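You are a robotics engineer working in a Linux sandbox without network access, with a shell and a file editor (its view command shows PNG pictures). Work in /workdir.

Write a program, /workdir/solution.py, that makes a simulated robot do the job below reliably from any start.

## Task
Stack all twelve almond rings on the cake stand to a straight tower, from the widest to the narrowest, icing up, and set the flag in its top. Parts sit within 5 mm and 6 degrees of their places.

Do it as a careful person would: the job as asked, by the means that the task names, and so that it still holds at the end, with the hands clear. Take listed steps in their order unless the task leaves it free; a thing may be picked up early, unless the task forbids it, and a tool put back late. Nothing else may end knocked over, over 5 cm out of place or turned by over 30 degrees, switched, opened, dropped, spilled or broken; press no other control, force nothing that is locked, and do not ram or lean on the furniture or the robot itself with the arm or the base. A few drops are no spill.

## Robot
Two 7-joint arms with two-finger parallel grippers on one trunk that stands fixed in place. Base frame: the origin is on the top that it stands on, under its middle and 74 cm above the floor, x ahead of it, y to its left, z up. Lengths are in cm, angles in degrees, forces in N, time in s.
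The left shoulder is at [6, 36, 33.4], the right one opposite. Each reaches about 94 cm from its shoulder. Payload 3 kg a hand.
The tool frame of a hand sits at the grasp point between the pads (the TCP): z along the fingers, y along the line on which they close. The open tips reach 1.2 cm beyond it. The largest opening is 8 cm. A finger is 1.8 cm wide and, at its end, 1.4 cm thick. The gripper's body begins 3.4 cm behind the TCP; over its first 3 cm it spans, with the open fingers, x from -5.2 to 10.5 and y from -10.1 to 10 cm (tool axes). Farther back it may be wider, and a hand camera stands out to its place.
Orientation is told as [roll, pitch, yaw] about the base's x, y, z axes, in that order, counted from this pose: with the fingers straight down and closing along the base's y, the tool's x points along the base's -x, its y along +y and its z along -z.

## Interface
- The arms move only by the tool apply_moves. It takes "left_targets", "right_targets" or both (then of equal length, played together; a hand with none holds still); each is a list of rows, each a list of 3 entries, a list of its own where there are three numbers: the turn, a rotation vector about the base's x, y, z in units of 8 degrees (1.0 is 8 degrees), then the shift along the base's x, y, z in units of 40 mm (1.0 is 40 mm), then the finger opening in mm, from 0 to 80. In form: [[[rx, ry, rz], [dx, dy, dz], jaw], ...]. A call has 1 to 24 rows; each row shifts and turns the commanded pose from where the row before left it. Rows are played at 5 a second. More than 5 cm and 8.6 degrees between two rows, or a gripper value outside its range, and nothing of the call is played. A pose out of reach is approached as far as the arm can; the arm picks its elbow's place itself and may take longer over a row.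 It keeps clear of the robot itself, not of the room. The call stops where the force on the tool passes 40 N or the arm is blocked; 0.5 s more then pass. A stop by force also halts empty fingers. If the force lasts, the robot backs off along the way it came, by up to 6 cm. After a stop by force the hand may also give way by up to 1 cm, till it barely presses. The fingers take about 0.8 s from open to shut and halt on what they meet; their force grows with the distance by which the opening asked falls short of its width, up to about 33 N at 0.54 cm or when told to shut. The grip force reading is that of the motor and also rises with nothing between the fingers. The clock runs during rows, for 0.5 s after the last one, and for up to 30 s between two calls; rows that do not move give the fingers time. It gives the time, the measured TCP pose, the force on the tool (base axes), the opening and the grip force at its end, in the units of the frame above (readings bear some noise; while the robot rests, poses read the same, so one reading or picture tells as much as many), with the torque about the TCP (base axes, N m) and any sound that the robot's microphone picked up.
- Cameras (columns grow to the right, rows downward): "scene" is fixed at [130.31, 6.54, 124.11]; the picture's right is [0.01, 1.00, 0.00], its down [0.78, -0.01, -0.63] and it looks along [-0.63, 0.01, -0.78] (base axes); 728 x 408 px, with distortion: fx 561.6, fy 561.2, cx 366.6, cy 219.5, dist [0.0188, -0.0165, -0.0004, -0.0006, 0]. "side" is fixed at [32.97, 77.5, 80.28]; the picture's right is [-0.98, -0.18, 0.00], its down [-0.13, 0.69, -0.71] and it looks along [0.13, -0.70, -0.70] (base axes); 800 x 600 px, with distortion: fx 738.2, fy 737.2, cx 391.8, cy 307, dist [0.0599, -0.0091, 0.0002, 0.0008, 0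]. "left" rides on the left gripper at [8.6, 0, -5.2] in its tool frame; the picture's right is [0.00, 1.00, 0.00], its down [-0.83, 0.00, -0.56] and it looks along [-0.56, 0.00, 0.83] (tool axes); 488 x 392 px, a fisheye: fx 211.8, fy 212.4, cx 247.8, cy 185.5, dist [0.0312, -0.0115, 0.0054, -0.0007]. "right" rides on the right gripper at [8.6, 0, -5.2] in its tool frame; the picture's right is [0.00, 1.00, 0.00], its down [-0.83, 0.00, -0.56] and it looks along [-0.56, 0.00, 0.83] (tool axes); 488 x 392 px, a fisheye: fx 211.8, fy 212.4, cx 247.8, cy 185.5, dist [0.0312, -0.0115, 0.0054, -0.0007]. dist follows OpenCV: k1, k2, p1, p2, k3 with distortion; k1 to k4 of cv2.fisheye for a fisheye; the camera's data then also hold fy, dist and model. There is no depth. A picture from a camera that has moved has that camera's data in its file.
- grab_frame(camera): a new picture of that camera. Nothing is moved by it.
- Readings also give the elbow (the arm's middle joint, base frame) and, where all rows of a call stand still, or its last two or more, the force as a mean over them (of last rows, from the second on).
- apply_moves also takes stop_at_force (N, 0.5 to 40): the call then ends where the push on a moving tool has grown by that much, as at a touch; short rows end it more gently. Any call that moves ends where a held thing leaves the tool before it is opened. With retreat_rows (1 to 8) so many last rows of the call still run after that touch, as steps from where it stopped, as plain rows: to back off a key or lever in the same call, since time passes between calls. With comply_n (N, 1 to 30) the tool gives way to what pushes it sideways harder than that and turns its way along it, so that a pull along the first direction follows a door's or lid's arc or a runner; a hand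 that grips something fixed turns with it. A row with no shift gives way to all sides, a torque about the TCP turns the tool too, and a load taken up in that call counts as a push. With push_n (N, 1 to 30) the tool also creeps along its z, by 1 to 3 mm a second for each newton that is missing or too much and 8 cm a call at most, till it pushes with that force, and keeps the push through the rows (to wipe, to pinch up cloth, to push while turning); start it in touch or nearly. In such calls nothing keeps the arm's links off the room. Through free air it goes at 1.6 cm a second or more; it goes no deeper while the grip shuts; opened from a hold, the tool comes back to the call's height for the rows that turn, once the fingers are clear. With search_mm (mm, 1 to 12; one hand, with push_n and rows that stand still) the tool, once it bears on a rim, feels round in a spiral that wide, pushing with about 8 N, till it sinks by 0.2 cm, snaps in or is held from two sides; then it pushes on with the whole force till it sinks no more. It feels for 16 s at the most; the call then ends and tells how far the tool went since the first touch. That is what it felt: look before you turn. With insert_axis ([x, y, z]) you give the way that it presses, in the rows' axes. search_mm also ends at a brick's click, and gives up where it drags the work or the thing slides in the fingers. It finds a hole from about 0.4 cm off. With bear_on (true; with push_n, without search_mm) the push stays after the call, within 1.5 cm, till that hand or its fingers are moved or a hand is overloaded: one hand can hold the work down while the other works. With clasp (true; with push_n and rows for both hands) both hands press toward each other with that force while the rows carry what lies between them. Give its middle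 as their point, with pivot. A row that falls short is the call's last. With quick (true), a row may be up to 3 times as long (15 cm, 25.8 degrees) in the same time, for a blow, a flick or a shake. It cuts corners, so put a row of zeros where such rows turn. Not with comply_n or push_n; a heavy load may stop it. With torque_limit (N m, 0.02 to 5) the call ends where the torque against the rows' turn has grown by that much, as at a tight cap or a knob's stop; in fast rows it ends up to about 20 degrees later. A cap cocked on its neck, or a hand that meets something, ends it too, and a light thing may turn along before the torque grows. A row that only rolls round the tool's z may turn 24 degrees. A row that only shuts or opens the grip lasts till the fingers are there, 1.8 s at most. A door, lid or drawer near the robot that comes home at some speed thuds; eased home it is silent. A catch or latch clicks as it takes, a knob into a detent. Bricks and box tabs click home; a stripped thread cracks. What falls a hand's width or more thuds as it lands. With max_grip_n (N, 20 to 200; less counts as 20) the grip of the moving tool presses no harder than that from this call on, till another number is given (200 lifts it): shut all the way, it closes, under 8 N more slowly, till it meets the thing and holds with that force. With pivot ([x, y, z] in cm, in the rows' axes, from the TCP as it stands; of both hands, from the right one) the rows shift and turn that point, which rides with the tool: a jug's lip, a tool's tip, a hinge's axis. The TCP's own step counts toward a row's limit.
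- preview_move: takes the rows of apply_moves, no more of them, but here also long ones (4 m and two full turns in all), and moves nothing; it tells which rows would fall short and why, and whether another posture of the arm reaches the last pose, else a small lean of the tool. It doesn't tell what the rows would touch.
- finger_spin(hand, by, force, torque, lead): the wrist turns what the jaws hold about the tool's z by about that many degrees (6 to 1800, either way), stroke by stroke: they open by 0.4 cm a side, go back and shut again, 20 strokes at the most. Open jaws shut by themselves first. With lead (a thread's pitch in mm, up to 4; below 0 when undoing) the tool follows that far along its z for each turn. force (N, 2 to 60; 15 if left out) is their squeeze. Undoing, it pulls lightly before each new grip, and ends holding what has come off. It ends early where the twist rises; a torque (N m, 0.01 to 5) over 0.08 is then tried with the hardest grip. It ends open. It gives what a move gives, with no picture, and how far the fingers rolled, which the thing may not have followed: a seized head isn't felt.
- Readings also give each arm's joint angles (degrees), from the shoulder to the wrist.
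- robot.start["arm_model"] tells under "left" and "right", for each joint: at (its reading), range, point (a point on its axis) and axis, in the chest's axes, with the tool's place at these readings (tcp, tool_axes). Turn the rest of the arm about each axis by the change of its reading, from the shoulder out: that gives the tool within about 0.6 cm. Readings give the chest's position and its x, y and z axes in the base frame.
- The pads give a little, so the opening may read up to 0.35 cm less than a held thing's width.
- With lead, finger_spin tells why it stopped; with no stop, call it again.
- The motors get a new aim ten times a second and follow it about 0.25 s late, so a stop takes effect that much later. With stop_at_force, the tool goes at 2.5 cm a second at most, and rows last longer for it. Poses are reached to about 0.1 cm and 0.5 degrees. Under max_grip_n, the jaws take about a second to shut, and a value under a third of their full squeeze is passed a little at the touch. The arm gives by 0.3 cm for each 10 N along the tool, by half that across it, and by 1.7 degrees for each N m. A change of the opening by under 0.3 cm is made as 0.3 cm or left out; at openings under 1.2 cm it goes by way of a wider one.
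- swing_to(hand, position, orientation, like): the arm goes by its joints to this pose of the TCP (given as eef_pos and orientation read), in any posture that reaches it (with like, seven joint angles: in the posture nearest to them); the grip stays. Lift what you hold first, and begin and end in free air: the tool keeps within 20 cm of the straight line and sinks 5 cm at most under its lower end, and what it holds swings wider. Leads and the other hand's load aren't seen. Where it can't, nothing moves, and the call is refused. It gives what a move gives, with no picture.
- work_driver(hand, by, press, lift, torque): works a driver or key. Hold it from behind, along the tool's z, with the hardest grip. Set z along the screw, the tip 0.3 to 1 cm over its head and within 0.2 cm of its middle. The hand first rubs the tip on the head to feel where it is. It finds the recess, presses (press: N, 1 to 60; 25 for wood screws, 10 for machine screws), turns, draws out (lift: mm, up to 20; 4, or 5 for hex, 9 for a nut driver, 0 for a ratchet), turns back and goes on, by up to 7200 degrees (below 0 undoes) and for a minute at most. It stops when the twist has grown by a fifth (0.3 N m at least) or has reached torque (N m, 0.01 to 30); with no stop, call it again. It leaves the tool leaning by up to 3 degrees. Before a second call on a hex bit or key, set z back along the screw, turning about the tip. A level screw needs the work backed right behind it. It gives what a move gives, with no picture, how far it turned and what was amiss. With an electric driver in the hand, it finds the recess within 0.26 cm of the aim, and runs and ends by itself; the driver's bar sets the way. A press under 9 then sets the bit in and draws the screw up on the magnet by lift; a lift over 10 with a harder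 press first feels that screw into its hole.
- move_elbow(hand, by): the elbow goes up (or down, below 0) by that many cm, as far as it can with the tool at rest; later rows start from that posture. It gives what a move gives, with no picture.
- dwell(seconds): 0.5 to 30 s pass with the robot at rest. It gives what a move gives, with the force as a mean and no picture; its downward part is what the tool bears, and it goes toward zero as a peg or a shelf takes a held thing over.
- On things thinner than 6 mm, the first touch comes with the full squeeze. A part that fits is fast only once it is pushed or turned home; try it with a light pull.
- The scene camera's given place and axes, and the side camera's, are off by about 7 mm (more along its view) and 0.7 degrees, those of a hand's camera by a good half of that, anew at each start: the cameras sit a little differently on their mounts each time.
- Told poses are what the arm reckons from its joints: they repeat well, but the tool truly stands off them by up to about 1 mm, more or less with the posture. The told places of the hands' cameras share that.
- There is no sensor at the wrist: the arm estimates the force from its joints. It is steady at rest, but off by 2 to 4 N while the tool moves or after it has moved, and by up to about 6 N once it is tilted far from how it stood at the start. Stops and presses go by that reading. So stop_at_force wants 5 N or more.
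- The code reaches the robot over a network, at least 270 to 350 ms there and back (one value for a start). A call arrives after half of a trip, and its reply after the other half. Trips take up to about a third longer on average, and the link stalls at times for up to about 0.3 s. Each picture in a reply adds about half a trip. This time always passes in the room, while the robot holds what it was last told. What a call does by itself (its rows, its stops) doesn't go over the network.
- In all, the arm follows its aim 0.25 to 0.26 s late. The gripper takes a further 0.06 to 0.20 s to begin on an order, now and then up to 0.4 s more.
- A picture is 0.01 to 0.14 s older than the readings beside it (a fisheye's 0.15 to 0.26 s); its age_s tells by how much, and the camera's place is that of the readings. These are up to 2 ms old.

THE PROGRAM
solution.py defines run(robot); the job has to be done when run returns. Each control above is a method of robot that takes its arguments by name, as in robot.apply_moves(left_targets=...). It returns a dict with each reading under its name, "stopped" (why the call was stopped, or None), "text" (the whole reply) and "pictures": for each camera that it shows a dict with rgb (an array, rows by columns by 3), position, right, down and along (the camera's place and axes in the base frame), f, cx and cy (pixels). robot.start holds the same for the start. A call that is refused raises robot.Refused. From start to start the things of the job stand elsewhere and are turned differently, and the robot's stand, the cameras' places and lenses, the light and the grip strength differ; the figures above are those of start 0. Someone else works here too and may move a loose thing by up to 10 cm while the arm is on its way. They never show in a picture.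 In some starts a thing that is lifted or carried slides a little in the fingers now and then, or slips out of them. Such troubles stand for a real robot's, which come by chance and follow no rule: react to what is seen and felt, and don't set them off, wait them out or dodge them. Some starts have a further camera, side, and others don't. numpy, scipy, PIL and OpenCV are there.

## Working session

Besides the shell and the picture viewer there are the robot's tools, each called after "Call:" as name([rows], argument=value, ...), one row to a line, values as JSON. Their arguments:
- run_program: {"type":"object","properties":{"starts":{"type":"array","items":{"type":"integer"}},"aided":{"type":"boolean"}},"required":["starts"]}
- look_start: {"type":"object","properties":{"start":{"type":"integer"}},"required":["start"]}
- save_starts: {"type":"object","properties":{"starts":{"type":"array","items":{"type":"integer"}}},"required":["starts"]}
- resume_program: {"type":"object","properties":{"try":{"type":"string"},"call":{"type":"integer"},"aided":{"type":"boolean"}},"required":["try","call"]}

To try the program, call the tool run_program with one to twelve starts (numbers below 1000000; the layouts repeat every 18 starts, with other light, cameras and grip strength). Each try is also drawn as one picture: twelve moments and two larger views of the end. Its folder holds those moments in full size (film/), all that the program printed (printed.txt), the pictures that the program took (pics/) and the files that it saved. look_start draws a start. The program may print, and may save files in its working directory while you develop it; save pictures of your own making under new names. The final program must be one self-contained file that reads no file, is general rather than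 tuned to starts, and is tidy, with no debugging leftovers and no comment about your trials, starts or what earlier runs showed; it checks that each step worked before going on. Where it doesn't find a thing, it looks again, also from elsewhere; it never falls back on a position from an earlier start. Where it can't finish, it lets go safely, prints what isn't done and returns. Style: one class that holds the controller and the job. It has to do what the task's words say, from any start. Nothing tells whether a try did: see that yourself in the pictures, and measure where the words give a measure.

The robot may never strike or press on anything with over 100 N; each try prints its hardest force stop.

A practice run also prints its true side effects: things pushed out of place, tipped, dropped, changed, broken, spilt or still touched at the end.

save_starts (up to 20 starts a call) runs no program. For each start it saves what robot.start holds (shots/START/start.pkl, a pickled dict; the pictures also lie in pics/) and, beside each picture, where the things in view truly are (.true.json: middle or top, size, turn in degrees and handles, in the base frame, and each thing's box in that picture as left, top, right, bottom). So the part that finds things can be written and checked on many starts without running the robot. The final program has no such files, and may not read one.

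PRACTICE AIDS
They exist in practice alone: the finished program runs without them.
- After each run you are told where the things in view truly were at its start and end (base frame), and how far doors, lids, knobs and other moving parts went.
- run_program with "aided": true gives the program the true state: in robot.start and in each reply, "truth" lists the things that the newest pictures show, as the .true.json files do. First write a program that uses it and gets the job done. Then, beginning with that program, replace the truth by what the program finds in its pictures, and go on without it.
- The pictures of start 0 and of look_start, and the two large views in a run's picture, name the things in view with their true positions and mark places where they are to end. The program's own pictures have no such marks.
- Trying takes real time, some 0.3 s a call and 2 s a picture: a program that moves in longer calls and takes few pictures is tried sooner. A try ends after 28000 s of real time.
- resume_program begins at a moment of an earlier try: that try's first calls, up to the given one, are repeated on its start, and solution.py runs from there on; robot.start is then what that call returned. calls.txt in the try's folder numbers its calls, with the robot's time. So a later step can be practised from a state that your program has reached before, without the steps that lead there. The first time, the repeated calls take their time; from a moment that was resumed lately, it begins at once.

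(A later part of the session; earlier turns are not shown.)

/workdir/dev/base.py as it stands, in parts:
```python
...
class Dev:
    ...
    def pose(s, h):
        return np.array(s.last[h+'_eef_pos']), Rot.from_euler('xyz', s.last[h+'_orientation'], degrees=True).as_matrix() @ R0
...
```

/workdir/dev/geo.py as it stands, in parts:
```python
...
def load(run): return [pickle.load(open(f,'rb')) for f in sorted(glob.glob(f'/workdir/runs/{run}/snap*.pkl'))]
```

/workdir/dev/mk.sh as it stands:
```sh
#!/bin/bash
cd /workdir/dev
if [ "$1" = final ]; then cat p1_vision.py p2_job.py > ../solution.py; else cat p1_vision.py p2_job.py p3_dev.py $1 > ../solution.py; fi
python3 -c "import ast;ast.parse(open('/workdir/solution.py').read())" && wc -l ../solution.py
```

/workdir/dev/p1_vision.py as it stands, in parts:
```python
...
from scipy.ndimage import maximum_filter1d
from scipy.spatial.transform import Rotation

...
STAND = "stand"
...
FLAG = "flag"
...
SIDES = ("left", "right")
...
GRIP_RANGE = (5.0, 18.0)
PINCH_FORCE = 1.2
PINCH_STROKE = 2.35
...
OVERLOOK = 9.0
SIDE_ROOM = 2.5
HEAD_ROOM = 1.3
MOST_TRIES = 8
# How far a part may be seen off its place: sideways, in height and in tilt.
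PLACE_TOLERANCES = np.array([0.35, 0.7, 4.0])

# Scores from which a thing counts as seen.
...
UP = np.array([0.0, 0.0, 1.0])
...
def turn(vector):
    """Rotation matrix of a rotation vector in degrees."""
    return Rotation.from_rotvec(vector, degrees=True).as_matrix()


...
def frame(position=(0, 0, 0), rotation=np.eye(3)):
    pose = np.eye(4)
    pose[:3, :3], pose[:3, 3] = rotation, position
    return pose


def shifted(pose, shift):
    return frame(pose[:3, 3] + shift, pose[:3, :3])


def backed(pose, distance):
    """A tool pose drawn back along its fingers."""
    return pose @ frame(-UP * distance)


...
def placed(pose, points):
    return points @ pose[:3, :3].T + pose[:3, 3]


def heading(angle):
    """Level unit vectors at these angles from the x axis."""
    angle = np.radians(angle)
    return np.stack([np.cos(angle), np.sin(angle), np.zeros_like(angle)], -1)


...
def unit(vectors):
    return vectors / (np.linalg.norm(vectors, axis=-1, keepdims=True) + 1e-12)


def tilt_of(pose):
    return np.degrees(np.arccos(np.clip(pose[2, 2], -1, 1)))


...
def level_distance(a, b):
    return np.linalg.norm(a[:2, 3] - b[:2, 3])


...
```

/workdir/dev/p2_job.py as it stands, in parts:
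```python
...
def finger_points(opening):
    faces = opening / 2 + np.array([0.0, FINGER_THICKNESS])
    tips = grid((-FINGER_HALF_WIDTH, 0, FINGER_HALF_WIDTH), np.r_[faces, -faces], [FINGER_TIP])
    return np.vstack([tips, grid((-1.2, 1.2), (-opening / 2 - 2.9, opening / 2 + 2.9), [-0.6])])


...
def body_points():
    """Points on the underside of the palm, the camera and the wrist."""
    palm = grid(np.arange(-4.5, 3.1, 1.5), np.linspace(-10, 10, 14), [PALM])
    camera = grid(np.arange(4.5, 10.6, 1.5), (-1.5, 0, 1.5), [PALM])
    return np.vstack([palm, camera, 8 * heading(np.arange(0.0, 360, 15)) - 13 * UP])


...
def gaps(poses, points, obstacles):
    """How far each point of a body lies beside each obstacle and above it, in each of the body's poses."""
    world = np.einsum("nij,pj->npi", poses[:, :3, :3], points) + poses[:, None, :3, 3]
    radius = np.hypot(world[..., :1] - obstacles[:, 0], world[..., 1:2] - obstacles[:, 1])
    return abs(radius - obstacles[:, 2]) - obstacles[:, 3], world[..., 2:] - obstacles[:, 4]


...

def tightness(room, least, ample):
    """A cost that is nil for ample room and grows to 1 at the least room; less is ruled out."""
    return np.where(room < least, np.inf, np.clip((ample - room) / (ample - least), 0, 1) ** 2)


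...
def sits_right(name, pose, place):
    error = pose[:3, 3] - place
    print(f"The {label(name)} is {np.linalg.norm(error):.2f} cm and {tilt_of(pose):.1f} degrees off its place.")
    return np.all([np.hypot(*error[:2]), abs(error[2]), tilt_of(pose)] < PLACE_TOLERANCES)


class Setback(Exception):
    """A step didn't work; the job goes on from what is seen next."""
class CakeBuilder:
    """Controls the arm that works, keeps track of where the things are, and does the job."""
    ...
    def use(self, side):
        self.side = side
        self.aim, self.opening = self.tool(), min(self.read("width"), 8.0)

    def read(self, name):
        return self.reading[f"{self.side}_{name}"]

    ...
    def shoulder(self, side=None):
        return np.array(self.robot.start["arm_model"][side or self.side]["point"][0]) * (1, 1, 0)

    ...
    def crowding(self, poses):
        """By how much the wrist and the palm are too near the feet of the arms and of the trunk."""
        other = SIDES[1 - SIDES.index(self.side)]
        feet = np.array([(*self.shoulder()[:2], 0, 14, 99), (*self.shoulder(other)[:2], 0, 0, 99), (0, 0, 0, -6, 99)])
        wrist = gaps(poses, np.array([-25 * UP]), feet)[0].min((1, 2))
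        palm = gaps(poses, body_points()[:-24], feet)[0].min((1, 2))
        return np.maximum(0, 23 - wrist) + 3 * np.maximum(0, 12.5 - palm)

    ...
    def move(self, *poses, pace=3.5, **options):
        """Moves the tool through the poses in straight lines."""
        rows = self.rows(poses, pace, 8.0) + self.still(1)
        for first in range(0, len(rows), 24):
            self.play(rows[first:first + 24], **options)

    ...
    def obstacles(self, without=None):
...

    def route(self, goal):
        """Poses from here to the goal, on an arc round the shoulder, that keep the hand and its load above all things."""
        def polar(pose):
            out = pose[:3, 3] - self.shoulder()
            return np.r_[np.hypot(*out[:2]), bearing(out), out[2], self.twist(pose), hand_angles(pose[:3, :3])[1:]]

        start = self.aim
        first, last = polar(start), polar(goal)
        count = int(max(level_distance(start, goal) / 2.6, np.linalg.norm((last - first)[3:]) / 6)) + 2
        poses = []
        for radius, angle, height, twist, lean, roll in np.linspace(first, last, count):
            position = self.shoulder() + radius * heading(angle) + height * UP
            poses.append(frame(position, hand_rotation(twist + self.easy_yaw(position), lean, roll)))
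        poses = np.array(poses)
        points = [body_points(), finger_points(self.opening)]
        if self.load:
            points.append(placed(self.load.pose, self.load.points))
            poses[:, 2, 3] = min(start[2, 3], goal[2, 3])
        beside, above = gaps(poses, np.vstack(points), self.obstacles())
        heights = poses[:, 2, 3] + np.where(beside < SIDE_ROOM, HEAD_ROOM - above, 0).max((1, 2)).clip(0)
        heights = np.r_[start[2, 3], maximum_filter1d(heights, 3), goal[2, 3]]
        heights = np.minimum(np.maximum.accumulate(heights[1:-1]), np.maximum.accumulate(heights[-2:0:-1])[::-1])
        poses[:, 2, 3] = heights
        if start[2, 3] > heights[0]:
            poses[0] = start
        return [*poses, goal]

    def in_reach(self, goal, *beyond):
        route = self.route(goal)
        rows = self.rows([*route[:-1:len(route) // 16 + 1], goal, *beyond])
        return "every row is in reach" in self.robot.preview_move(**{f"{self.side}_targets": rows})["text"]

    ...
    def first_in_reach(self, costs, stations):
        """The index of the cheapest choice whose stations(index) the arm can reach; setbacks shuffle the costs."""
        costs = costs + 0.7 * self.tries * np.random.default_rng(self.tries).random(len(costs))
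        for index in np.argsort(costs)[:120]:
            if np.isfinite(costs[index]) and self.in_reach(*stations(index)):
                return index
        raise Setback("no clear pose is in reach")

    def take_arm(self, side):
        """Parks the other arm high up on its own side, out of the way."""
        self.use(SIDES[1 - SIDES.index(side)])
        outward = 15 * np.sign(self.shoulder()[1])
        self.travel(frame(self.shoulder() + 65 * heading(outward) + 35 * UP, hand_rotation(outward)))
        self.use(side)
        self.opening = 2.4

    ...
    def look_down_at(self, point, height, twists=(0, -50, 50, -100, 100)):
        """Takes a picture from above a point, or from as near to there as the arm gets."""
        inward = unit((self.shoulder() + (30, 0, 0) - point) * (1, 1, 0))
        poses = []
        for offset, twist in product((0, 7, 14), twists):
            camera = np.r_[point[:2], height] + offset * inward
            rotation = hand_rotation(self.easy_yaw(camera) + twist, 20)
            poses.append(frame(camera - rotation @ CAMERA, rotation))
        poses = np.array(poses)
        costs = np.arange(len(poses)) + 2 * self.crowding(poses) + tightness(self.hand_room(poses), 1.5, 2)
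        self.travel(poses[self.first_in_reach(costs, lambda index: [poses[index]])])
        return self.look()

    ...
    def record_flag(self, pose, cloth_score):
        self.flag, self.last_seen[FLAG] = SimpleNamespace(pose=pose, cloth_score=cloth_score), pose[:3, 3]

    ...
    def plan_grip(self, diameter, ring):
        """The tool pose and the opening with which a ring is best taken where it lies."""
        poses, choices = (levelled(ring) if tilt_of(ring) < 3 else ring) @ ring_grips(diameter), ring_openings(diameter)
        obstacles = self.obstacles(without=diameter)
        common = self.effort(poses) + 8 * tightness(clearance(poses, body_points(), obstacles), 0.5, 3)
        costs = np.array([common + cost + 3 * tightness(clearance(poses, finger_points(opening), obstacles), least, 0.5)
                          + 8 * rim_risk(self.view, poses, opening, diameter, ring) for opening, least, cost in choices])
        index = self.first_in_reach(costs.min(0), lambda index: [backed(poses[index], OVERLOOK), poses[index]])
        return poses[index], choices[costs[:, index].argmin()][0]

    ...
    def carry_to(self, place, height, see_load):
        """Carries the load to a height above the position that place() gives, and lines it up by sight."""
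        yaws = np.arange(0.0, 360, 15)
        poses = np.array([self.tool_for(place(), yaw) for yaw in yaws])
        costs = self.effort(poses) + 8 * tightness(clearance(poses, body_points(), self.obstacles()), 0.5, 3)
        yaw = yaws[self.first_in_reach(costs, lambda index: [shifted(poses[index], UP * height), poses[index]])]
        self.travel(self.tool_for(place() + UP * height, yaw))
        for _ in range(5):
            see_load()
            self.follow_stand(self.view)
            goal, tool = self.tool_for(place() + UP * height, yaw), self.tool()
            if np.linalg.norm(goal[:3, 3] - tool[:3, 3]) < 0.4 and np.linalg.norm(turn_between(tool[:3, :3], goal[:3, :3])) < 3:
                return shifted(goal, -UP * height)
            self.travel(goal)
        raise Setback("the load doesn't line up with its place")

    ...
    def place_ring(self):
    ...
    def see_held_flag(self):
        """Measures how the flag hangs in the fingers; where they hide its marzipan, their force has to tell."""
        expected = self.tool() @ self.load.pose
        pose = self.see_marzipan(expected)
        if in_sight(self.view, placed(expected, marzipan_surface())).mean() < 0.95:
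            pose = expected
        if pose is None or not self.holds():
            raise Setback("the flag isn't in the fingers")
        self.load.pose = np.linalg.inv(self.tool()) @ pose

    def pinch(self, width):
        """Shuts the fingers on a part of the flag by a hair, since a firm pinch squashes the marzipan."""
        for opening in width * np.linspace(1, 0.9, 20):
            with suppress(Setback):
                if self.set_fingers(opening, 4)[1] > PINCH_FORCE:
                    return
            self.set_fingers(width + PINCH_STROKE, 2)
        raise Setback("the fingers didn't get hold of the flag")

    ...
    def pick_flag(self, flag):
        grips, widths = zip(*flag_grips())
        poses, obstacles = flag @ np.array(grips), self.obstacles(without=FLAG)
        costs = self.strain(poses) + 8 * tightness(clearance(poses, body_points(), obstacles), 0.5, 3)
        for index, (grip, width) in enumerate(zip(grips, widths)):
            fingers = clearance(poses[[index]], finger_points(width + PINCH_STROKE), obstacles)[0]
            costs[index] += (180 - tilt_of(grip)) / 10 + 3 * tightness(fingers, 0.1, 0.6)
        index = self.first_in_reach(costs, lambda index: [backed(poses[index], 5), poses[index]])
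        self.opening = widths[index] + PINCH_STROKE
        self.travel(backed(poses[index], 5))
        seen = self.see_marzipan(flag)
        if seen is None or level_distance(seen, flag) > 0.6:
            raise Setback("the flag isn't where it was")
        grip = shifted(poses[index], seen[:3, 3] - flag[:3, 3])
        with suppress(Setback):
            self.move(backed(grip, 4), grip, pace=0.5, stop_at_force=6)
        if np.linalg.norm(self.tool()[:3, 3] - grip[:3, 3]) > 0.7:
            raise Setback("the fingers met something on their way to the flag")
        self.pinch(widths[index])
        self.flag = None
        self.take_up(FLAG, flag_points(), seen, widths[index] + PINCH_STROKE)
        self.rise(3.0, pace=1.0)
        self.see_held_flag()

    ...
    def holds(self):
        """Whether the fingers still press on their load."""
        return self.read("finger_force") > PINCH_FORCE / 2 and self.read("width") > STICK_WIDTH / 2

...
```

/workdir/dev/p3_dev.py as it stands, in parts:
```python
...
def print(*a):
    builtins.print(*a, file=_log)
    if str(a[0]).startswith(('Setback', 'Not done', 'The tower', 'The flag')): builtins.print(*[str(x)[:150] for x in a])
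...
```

```bash
cd /workdir/dev && python3 - <<'E'
s=open('p2_job.py').read()
def rep(a,b,n=1):
    global s
    assert s.count(a)==n,(a,s.count(a)); s=s.replace(a,b)
rep('''    return np.all([np.hypot(*error[:2]), abs(error[2]), tilt_of(pose)] < PLACE_TOLERANCES)''',
'''    tolerances = FLAG_TOLERANCES if name == FLAG else RING_TOLERANCES
    return np.less([np.hypot(*error[:2]), abs(error[2]), tilt_of(pose)], tolerances).all()''')
rep('''    def route(self, goal):
        """Poses from here to the goal, on an arc round the shoulder, that keep the hand and its load above all things."""
''','''    def route(self, goal, detour=0.0):
        """Poses that lead to the goal on an arc round the shoulder, with the hand and its load above all things."""
''')
rep('''        count = int(max(level_distance(start, goal) / 2.6, np.linalg.norm((last - first)[3:]) / 6)) + 2
        poses = []
        for radius, angle, height, twist, lean, roll in np.linspace(first, last, count):
            position = self.shoulder() + radius * heading(angle) + height * UP
''','''        count = int(max((level_distance(start, goal) + abs(detour)) / 2.6, np.linalg.norm((last - first)[3:]) / 6)) + 2
        aside = detour * unit(np.cross(UP, goal[:3, 3] - start[:3, 3]))
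        poses = []
        for share in np.linspace(0, 1, count):
            radius, angle, height, twist, lean, roll = first + share * (last - first)
            position = self.shoulder() + radius * heading(angle) + height * UP + aside * np.sin(np.pi * share)
''')
old=s[s.index('    def in_reach(self'):s.index('    def take_arm')]
rep(old,'''    def in_reach(self, goal, *beyond, detour=0.0):
        route = self.route(goal, detour)
        rows = self.rows([*route[:-1:len(route) // 16 + 1], goal, *beyond])
        return "every row is in reach" in self.robot.preview_move(**{f"{self.side}_targets": rows})["text"]

    def cheapest(self, costs, reachable):
        """The index of the cheapest choice that is reachable(index); setbacks shuffle the costs."""
        costs = costs + 0.7 * self.tries * np.random.default_rng(self.tries).random(len(costs))
        for index in np.argsort(costs)[:120]:
            if np.isfinite(costs[index]) and reachable(index):
                return index
        raise Setback("no clear pose is in reach")

    def travel(self, goal):
        self.move(*self.route(goal))

    def carry_low(self, goal):
        """Travels with a load on the route that keeps it lowest, and over what is known to be table."""
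        known = [*self.last_seen.values(), *(self.shoulder(side) for side in SIDES)]
        edges = ConvexHull(np.array(known)[:, :2], qhull_options="QJ").equations
        routes, costs = [np.array(self.route(goal, detour)) for detour in DETOURS], []
        for poses in routes:
            x, y, z = (poses @ self.load.pose)[:, :3, 3].T
            overhang = np.maximum(edges @ [x, y, np.ones_like(x)], 0).max()
            costs.append(np.hypot(np.diff(x), np.diff(y)) @ z[1:] ** 2 / 50 + 10 * overhang + self.crowding(poses).sum())
        self.move(*routes[self.cheapest(np.array(costs), lambda index: self.in_reach(goal, detour=DETOURS[index]))])

''')
rep('''self.first_in_reach(costs, lambda index: [poses[index]])''','''self.cheapest(costs, lambda index: self.in_reach(poses[index]))''',2)
rep('''self.first_in_reach(costs.min(0), lambda index: [backed(poses[index], OVERLOOK), poses[index]])''','''self.cheapest(costs.min(0), lambda index: self.in_reach(backed(poses[index], OVERLOOK), poses[index]))''')
rep('''self.first_in_reach(costs, lambda index: [shifted(poses[index], UP * height), poses[index]])]
        self.travel(self.tool_for''','''self.cheapest(costs, lambda index: self.in_reach(shifted(poses[index], UP * height), poses[index]))]
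        self.carry_low(self.tool_for''')
rep('''self.first_in_reach(costs, lambda index: [backed(poses[index], 5), poses[index]])''','''self.cheapest(costs, lambda index: self.in_reach(backed(poses[index], 5), poses[index]))''')
rep('''            pose = expected
        if pose is None or not self.holds():
''','''            pose = expected if self.holds() else None
        if pose is None or np.linalg.norm(pose[:3, 3] - expected[:3, 3]) > 1.8:
''')
rep('''width * np.linspace(1, 0.9, 20):''','''width * np.linspace(1, 0.8, 24).clip(min=0.92):''')
rep('''> PINCH_FORCE / 2 and''','''> PINCH_FORCE / 3 and''')
open('p2_job.py','w').write(s)
s=open('p1_vision.py').read()
rep('''PLACE_TOLERANCES = np.array([0.35, 0.7, 4.0])
''','''RING_TOLERANCES = (0.35, 0.7, 4.0)
FLAG_TOLERANCES = (0.5, 0.7, 4.0)
''')
rep('PINCH_FORCE = 1.2','PINCH_FORCE = 1.6')
rep('HEAD_ROOM = 1.3\n','HEAD_ROOM = 1.3\nDETOURS = (0, -3, 3, -6, 6, -9, 9, -12, 12, -15, 15)\n')
rep('from scipy.spatial.transform','from scipy.spatial import ConvexHull\nfrom scipy.spatial.transform')
open('p1_vision.py','w').write(s)
E
cat > t42.py <<'E'
# offline: routes for each ring of a run, from the state at the first see_held_ring
import pickle,glob,sys,numpy as np
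exec(open('p1_vision.py').read()); exec(open('p2_job.py').read())
run=sys.argv[1]; st=int(run.split('start')[1])
class R:
    start=pickle.load(open('/workdir/shots/%d/start.pkl'%(st%18),'rb'))
    def preview_move(s,**k): return {'text':'every row is in reach'}
snaps=[pickle.load(open(f,'rb')) for f in sorted(glob.glob(f'/workdir/runs/{run}/snap*.pkl'))]
T={}; done=set(); S=12
img=np.full((100*S,100*S,3),255,np.uint8)
px=lambda p:(int((50-p[1])*S),int((90-p[0])*S))
for i,d in enumerate(snaps):
    for t in d['truth'] or []:
        if 'size' in t and (t['name']=='almond ring' or 'flag' in t['name']): T.setdefault(round(t['size'][0],1),t)
f=T.pop(6.5); fp=frame(np.array(f['centre'])-1.66*heading(f['yaw'])-2.23*UP,turn(UP*f['yaw']))
for D,t in T.items(): cv2.circle(img,px(t['centre']),int(D/2*S),(150,150,150),1)
cv2.circle(img,px(fp[:3,3]),int(1.56*S),(200,0,200),-1); cv2.line(img,px(fp[:3,3]),px(fp[:3,3]+5*fp[:3,0]),(200,0,0),2)
for d in snaps:
    if not d['load'] or d['load']['name'] in done or d['load']['name']=='flag': continue
    D=d['load']['name']; done.add(D)
    s=CakeBuilder(R()); s.reading=d['read']; s.use(d['cam']); s.stand,s.tower=d['stand'],d['tower']; s.load=SimpleNamespace(**d['load'])
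    s.loose={k:(1,frame(t['centre'])) for k,t in T.items() if k<D}; s.record_flag(fp,1)
    s.last_seen.update({k:np.array(t['centre']) for k,t in T.items() if k<=D}); s.last_seen[STAND]=s.stand[:3,3]
    cv2.circle(img,px(s.stand[:3,3]),int(9.5*S),(200,100,0),1)
    class Done(Exception): pass
    def mv(*poses,**k):
        P=(np.array(poses)@s.load.pose)[:,:3,3]; P0=(np.array(s.route(poses[-1]))@s.load.pose)[:,:3,3]
        print(D,'new',' '.join('%.0f'%z for z in P[:,2]),'| old',' '.join('%.0f'%z for z in P0[:,2]),'| crowd %.1f'%s.crowding(np.array(poses)).max())
        for a,b in zip(P,P[1:]): cv2.line(img,px(a),px(b),(0,int(max(0,200-25*(b[2]-4))),int(min(255,30*max(0,b[2]-4)))),2)
        raise Done
    s.move=mv
    try: s.place_ring()
    except Done: pass
cv2.imwrite('../my/routes.png',img[10*S:,5*S:90*S])
E
python3 t42.py 060_start40
```

```text
14.0 new 4 4 4 4 4 4 5 5 5 5 5 5 5 5 5 6 | old 4 4 4 4 4 4 5 5 5 5 5 5 5 5 6 | crowd 0.0
13.2 new 4 4 10 10 10 10 10 10 10 10 10 10 7 7 7 7 | old 4 4 10 10 10 10 10 10 10 10 10 10 7 7 7 | crowd 0.0
12.4 new 4 5 7 8 8 8 8 8 8 8 8 8 8 | old 4 5 8 8 8 8 8 8 8 8 8 8 | crowd 0.0
11.6 new 10 10 10 10 10 10 10 9 9 9 9 9 | old 10 10 10 10 10 10 10 9 9 9 9 9 | crowd 0.0
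10.8 new 4 5 5 5 5 5 10 10 10 11 11 11 11 11 11 11 11 11 | old 4 5 5 5 5 5 10 10 10 11 11 11 11 11 11 11 11 11 | crowd 0.0
10.0 new 4 4 5 7 12 12 12 12 12 12 12 12 12 | old 4 4 5 9 12 12 12 12 12 12 12 12 | crowd 0.0
9.2 new 4 4 4 4 5 5 7 12 13 13 13 13 13 13 13 13 | old 10 10 10 10 10 13 13 13 13 13 13 13 13 | crowd 0.0
8.4 new 4 4 4 4 4 4 4 4 4 10 12 12 12 14 14 14 14 14 14 14 15 | old 4 4 4 4 4 4 7 12 12 12 14 14 14 14 14 14 15 | crowd 6.7
7.6 new 4 4 4 4 4 4 4 4 9 11 14 16 16 16 16 16 16 16 | old 4 4 4 4 4 4 4 4 11 12 16 16 16 16 16 16 16 | crowd 0.8
6.8 new 4 5 5 5 5 5 5 5 5 5 6 8 11 12 14 17 17 17 17 17 17 17 | old 4 5 8 10 10 10 10 10 12 15 17 17 17 17 17 17 17 | crowd 0.4
6.0 new 4 4 6 14 15 18 18 18 18 18 18 19 | old 4 4 11 14 16 18 18 18 18 18 19 | crowd 0.0
5.2 new 5 5 10 16 16 18 20 20 20 20 20 20 20 | old 5 5 11 16 16 20 20 20 20 20 20 20 | crowd 0.0
```

View /workdir/my/routes.png

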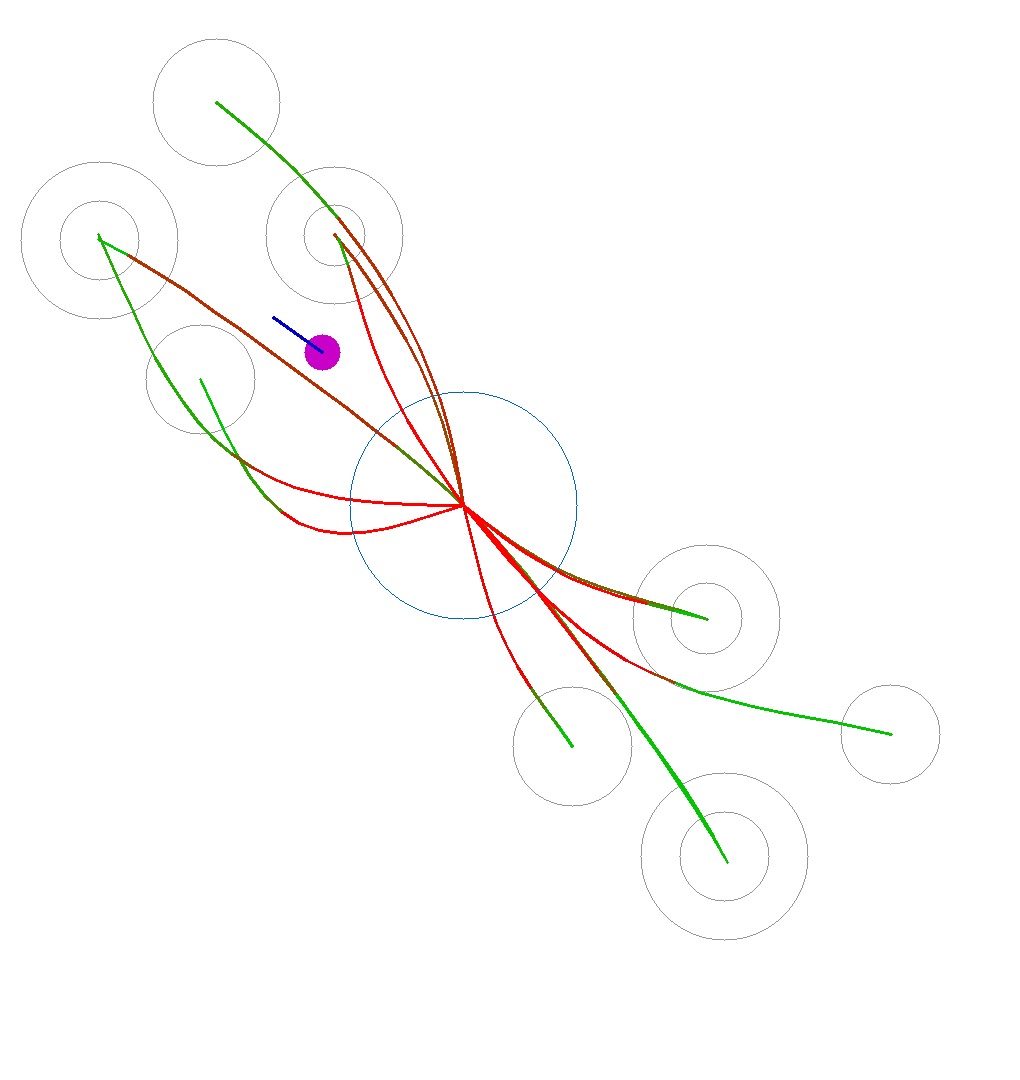

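```bash
cd /workdir/dev && python3 - <<'E'
s=open('p2_job.py').read()
def rep(a,b,n=1):
    global s
    assert s.count(a)==n,(a,s.count(a)); s=s.replace(a,b)
old=s[s.index('        points = [body_points(), finger_points(self.opening)]\n'):s.index('        heights = np.r_[start[2, 3], maximum')]
rep(old,'''        parts = [(body_points(), SIDE_ROOM), (finger_points(self.opening), SIDE_ROOM)]
        if self.load:
            parts.append((placed(self.load.pose, self.load.points), LOAD_ROOM))
            poses[:, 2, 3] = min(start[2, 3], goal[2, 3])
        heights = poses[:, 2, 3] + np.max([lift_needed(poses, *part, self.obstacles()) for part in parts], axis=0)
''')
rep('''def tightness(''','''def lift_needed(poses, points, side_room, obstacles):
    """By how much each pose has to rise for a body to pass above the obstacles that are near it."""
    beside, above = gaps(poses, points, obstacles)
    return np.where(beside < side_room, HEAD_ROOM - above, 0).max((1, 2)).clip(0)


def tightness(''')
open('p2_job.py','w').write(s)
s=open('p1_vision.py').read()
rep('SIDE_ROOM = 2.5\n','SIDE_ROOM = 2.5\nLOAD_ROOM = 1.0\n')
open('p1_vision.py','w').write(s)
E
for r in 060_start41 060_start44 049_start30 060_start40; do echo $r; python3 t42.py $r | sed 's/| old.*|/|/'; done
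```

```text
060_start41
14.0 new 4 4 4 4 4 4 5 5 5 5 5 5 5 5 5 6 | crowd 0.1
13.2 new 4 4 5 10 10 10 10 10 10 10 10 10 7 7 7 7 7 | crowd 0.0
12.4 new 4 4 5 7 8 8 8 8 8 8 8 8 | crowd 0.0
11.6 new 5 5 5 5 5 5 9 9 9 9 9 9 9 9 | crowd 0.0
10.8 new 4 4 5 5 5 5 6 10 10 10 10 10 10 10 10 10 10 11 | crowd 0.0
10.0 new 4 5 8 12 12 12 12 12 12 12 | crowd 0.0
9.2 new 5 5 5 5 5 7 9 13 13 13 13 13 13 13 13 | crowd 0.0
8.4 new 4 4 4 4 4 4 4 9 12 12 12 14 14 14 14 14 14 15 | crowd 4.5
7.6 new 4 4 4 4 4 4 4 4 10 12 14 16 16 16 16 16 16 | crowd 1.6
6.8 new 4 5 5 5 5 5 5 5 5 8 12 12 14 17 17 17 17 17 17 17 17 | crowd 0.0
6.0 new 4 4 4 6 8 13 16 18 18 18 18 18 18 19 | crowd 0.0
5.2 new 5 5 5 12 15 16 19 19 19 19 19 19 20 | crowd 0.0
060_start44
14.0 new 4 4 4 4 4 4 5 5 5 5 5 5 5 5 5 6 | crowd 0.3
13.2 new 4 5 8 10 10 10 10 10 8 8 7 7 7 7 7 7 7 7 7 7 | crowd 0.0
12.4 new 4 4 5 8 8 8 8 8 8 8 8 8 | crowd 0.0
11.6 new 5 5 5 5 9 9 9 9 9 9 9 9 | crowd 0.0
10.8 new 4 4 5 5 5 6 6 6 10 10 10 10 10 10 10 10 11 | crowd 0.0
10.0 new 4 4 4 5 9 12 12 12 12 12 12 12 12 | crowd 0.0
9.2 new 4 4 4 4 5 5 5 7 13 13 13 13 13 13 13 13 | crowd 0.0
8.4 new 4 4 4 4 4 4 4 4 4 7 9 12 14 14 14 14 14 14 15 | crowd 1.5
7.6 new 4 4 4 4 4 4 4 6 11 11 14 16 16 16 16 16 16 16 | crowd 1.3
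6.8 new 4 4 4 5 5 5 5 5 5 5 5 7 12 15 17 17 17 17 17 17 | crowd 0.0
6.0 new 4 4 8 14 17 18 18 18 18 18 19 | crowd 0.0
5.2 new 5 5 13 16 16 19 19 20 20 20 20 20 | crowd 0.0
049_start30
14.0 new 4 4 4 4 4 4 4 5 5 5 5 5 5 5 5 5 6 | crowd 0.0
13.2 new 4 5 8 8 8 8 8 7 7 7 7 7 7 7 7 7 7 7 7 7 7 | crowd 2.5
12.4 new 4 4 4 4 5 8 8 8 8 8 8 8 8 8 | crowd 0.0
11.6 new 5 5 5 5 5 5 5 9 9 9 9 9 9 9 9 | crowd 0.0
10.8 new 4 7 7 7 10 10 10 10 10 10 11 11 11 11 11 11 11 11 | crowd 0.3
10.0 new 4 5 7 12 12 12 12 12 12 12 | crowd 0.0
9.2 new 5 5 8 8 13 13 13 13 13 13 13 | crowd 0.0
8.4 new 4 4 4 4 4 4 4 4 4 6 10 12 14 14 14 14 14 14 15 | crowd 0.0
7.6 new 4 4 4 4 4 4 4 4 4 4 5 10 11 14 16 16 16 16 16 16 | crowd 0.0
6.8 new 4 4 6 7 7 7 10 10 10 14 14 17 17 17 17 17 17 17 | crowd 0.0
6.0 new 4 4 4 4 6 7 8 11 14 14 18 18 18 18 18 19 | crowd 0.0
5.2 new 5 5 10 10 15 15 18 19 20 20 20 20 20 20 | crowd 0.0
060_start40
14.0 new 4 4 4 4 4 4 4 5 5 5 5 5 5 5 5 6 | crowd 0.0
13.2 new 4 4 5 10 10 10 10 10 10 10 10 10 7 7 7 7 7 7 | crowd 0.0
12.4 new 4 4 5 8 8 8 8 8 8 8 8 8 | crowd 0.0
11.6 new 5 5 5 5 5 9 9 9 9 9 9 9 9 | crowd 0.0
10.8 new 4 5 5 5 5 5 6 6 7 10 11 11 11 11 11 11 11 11 | crowd 0.0
10.0 new 4 4 4 6 8 12 12 12 12 12 12 12 12 | crowd 0.0
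9.2 new 4 4 4 4 5 5 5 7 13 13 13 13 13 13 13 13 | crowd 0.0
8.4 new 4 4 4 4 4 4 4 4 4 10 12 12 12 12 14 14 14 14 14 14 15 | crowd 6.7
7.6 new 4 4 4 4 4 4 4 4 9 11 14 16 16 16 16 16 16 16 | crowd 0.8
6.8 new 4 5 5 5 5 5 5 5 5 5 6 8 11 12 12 16 17 17 17 17 17 17 | crowd 0.4
6.0 new 4 4 6 14 15 18 18 18 18 18 18 19 | crowd 0.0
5.2 new 5 5 9 16 16 18 20 20 20 20 20 20 20 | crowd 0.0
```

View /workdir/my/routes.png

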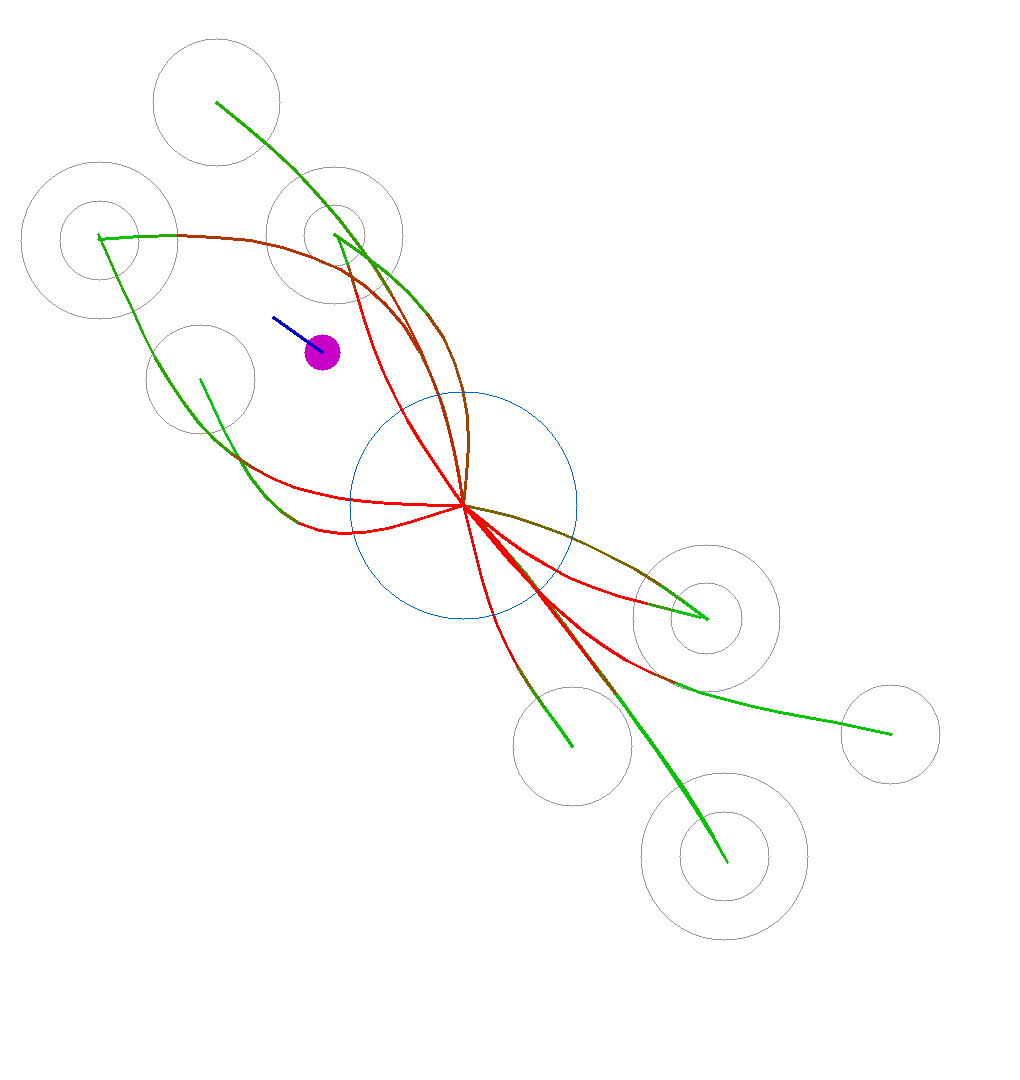

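```bash
cd /workdir/dev && sed -e 's/^        raise Done/        if D==13.2:\n            for de in DETOURS:\n                r=np.array(s.route(poses[-1],de)); print("   ",de,"crowd %.1f sum %.1f"%(s.crowding(r).max(),s.crowding(r).sum()), "r %.0f"%min(np.hypot(*(p[:2,3]-s.shoulder()[:2])) for p in r)," ".join("%.0f"%z for z in (r@s.load.pose)[:,2,3]))\n        raise Done/' t42.py > t43.py; for r in 060_start40 060_start44; do python3 t43.py $r | grep '^  '; done
```

```text
    0 crowd 0.0 sum 0.0 r 38 4 4 10 10 10 10 10 10 10 10 10 7 7 7 7
    -3 crowd 0.0 sum 0.0 r 38 4 4 10 10 10 10 10 10 10 10 10 10 7 7 7 7
    3 crowd 0.0 sum 0.0 r 38 4 4 10 10 10 10 10 10 10 10 10 10 7 7 7 7
    -6 crowd 2.3 sum 7.8 r 36 4 4 4 10 10 10 10 10 10 10 10 10 10 7 7 7 7 7
    6 crowd 0.0 sum 0.0 r 38 4 4 5 10 10 10 10 10 10 10 10 10 7 7 7 7 7 7
    -9 crowd 12.4 sum 77.1 r 34 4 4 4 4 4 5 5 5 5 5 7 7 7 7 7 7 7 7 7
    9 crowd 0.0 sum 0.0 r 38 4 4 5 10 10 10 10 10 10 10 10 7 7 7 7 7 7 7 7
    -12 crowd 23.0 sum 177.9 r 31 4 4 4 4 4 4 4 4 4 4 5 7 7 7 7 7 7 7 7 7
    12 crowd 0.0 sum 0.0 r 38 4 4 5 10 10 10 10 10 8 8 7 7 7 7 7 7 7 7 7 7
    -15 crowd 33.6 sum 298.7 r 28 4 4 4 4 4 4 4 4 4 4 4 4 5 7 7 7 7 7 7 7 7
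    15 crowd 0.0 sum 0.0 r 38 4 4 5 8 8 8 8 7 7 7 7 7 7 7 7 7 7 7 7 7 7
    0 crowd 0.0 sum 0.0 r 37 4 4 10 10 10 10 10 10 10 10 10 10 7 7 7 7
    -3 crowd 0.0 sum 0.0 r 37 4 4 5 10 10 10 10 10 10 10 10 10 7 7 7 7 7
    3 crowd 0.0 sum 0.0 r 37 4 5 10 10 10 10 10 10 10 10 10 10 7 7 7 7 7
    -6 crowd 1.2 sum 3.4 r 37 4 4 4 10 10 10 10 10 10 10 10 10 10 7 7 7 7 7
    6 crowd 0.0 sum 0.0 r 37 4 5 10 10 10 10 10 10 10 7 7 7 7 7 7 7 7 7
    -9 crowd 9.5 sum 57.5 r 35 4 4 4 4 4 10 10 10 10 10 10 10 10 7 7 7 7 7 7 7
    9 crowd 0.0 sum 0.0 r 37 4 5 8 10 10 10 10 10 8 8 7 7 7 7 7 7 7 7 7 7
    -12 crowd 19.0 sum 143.9 r 32 4 4 4 4 4 4 4 4 4 4 4 5 7 7 7 7 7 7 7 7 7
    12 crowd 0.0 sum 0.0 r 37 4 5 8 10 10 10 8 7 7 7 7 7 7 7 7 7 7 7 7 7 7
    -15 crowd 28.9 sum 251.8 r 30 4 4 4 4 4 4 4 4 4 4 4 4 5 7 7 7 7 7 7 7 7 7
    15 crowd 0.0 sum 0.0 r 37 4 5 8 8 8 8 7 7 7 7 7 7 7 7 7 7 7 7 7 7 7 7
```

```bash
cd /workdir/dev && ./mk.sh
```

```text
1424 ../solution.py
```

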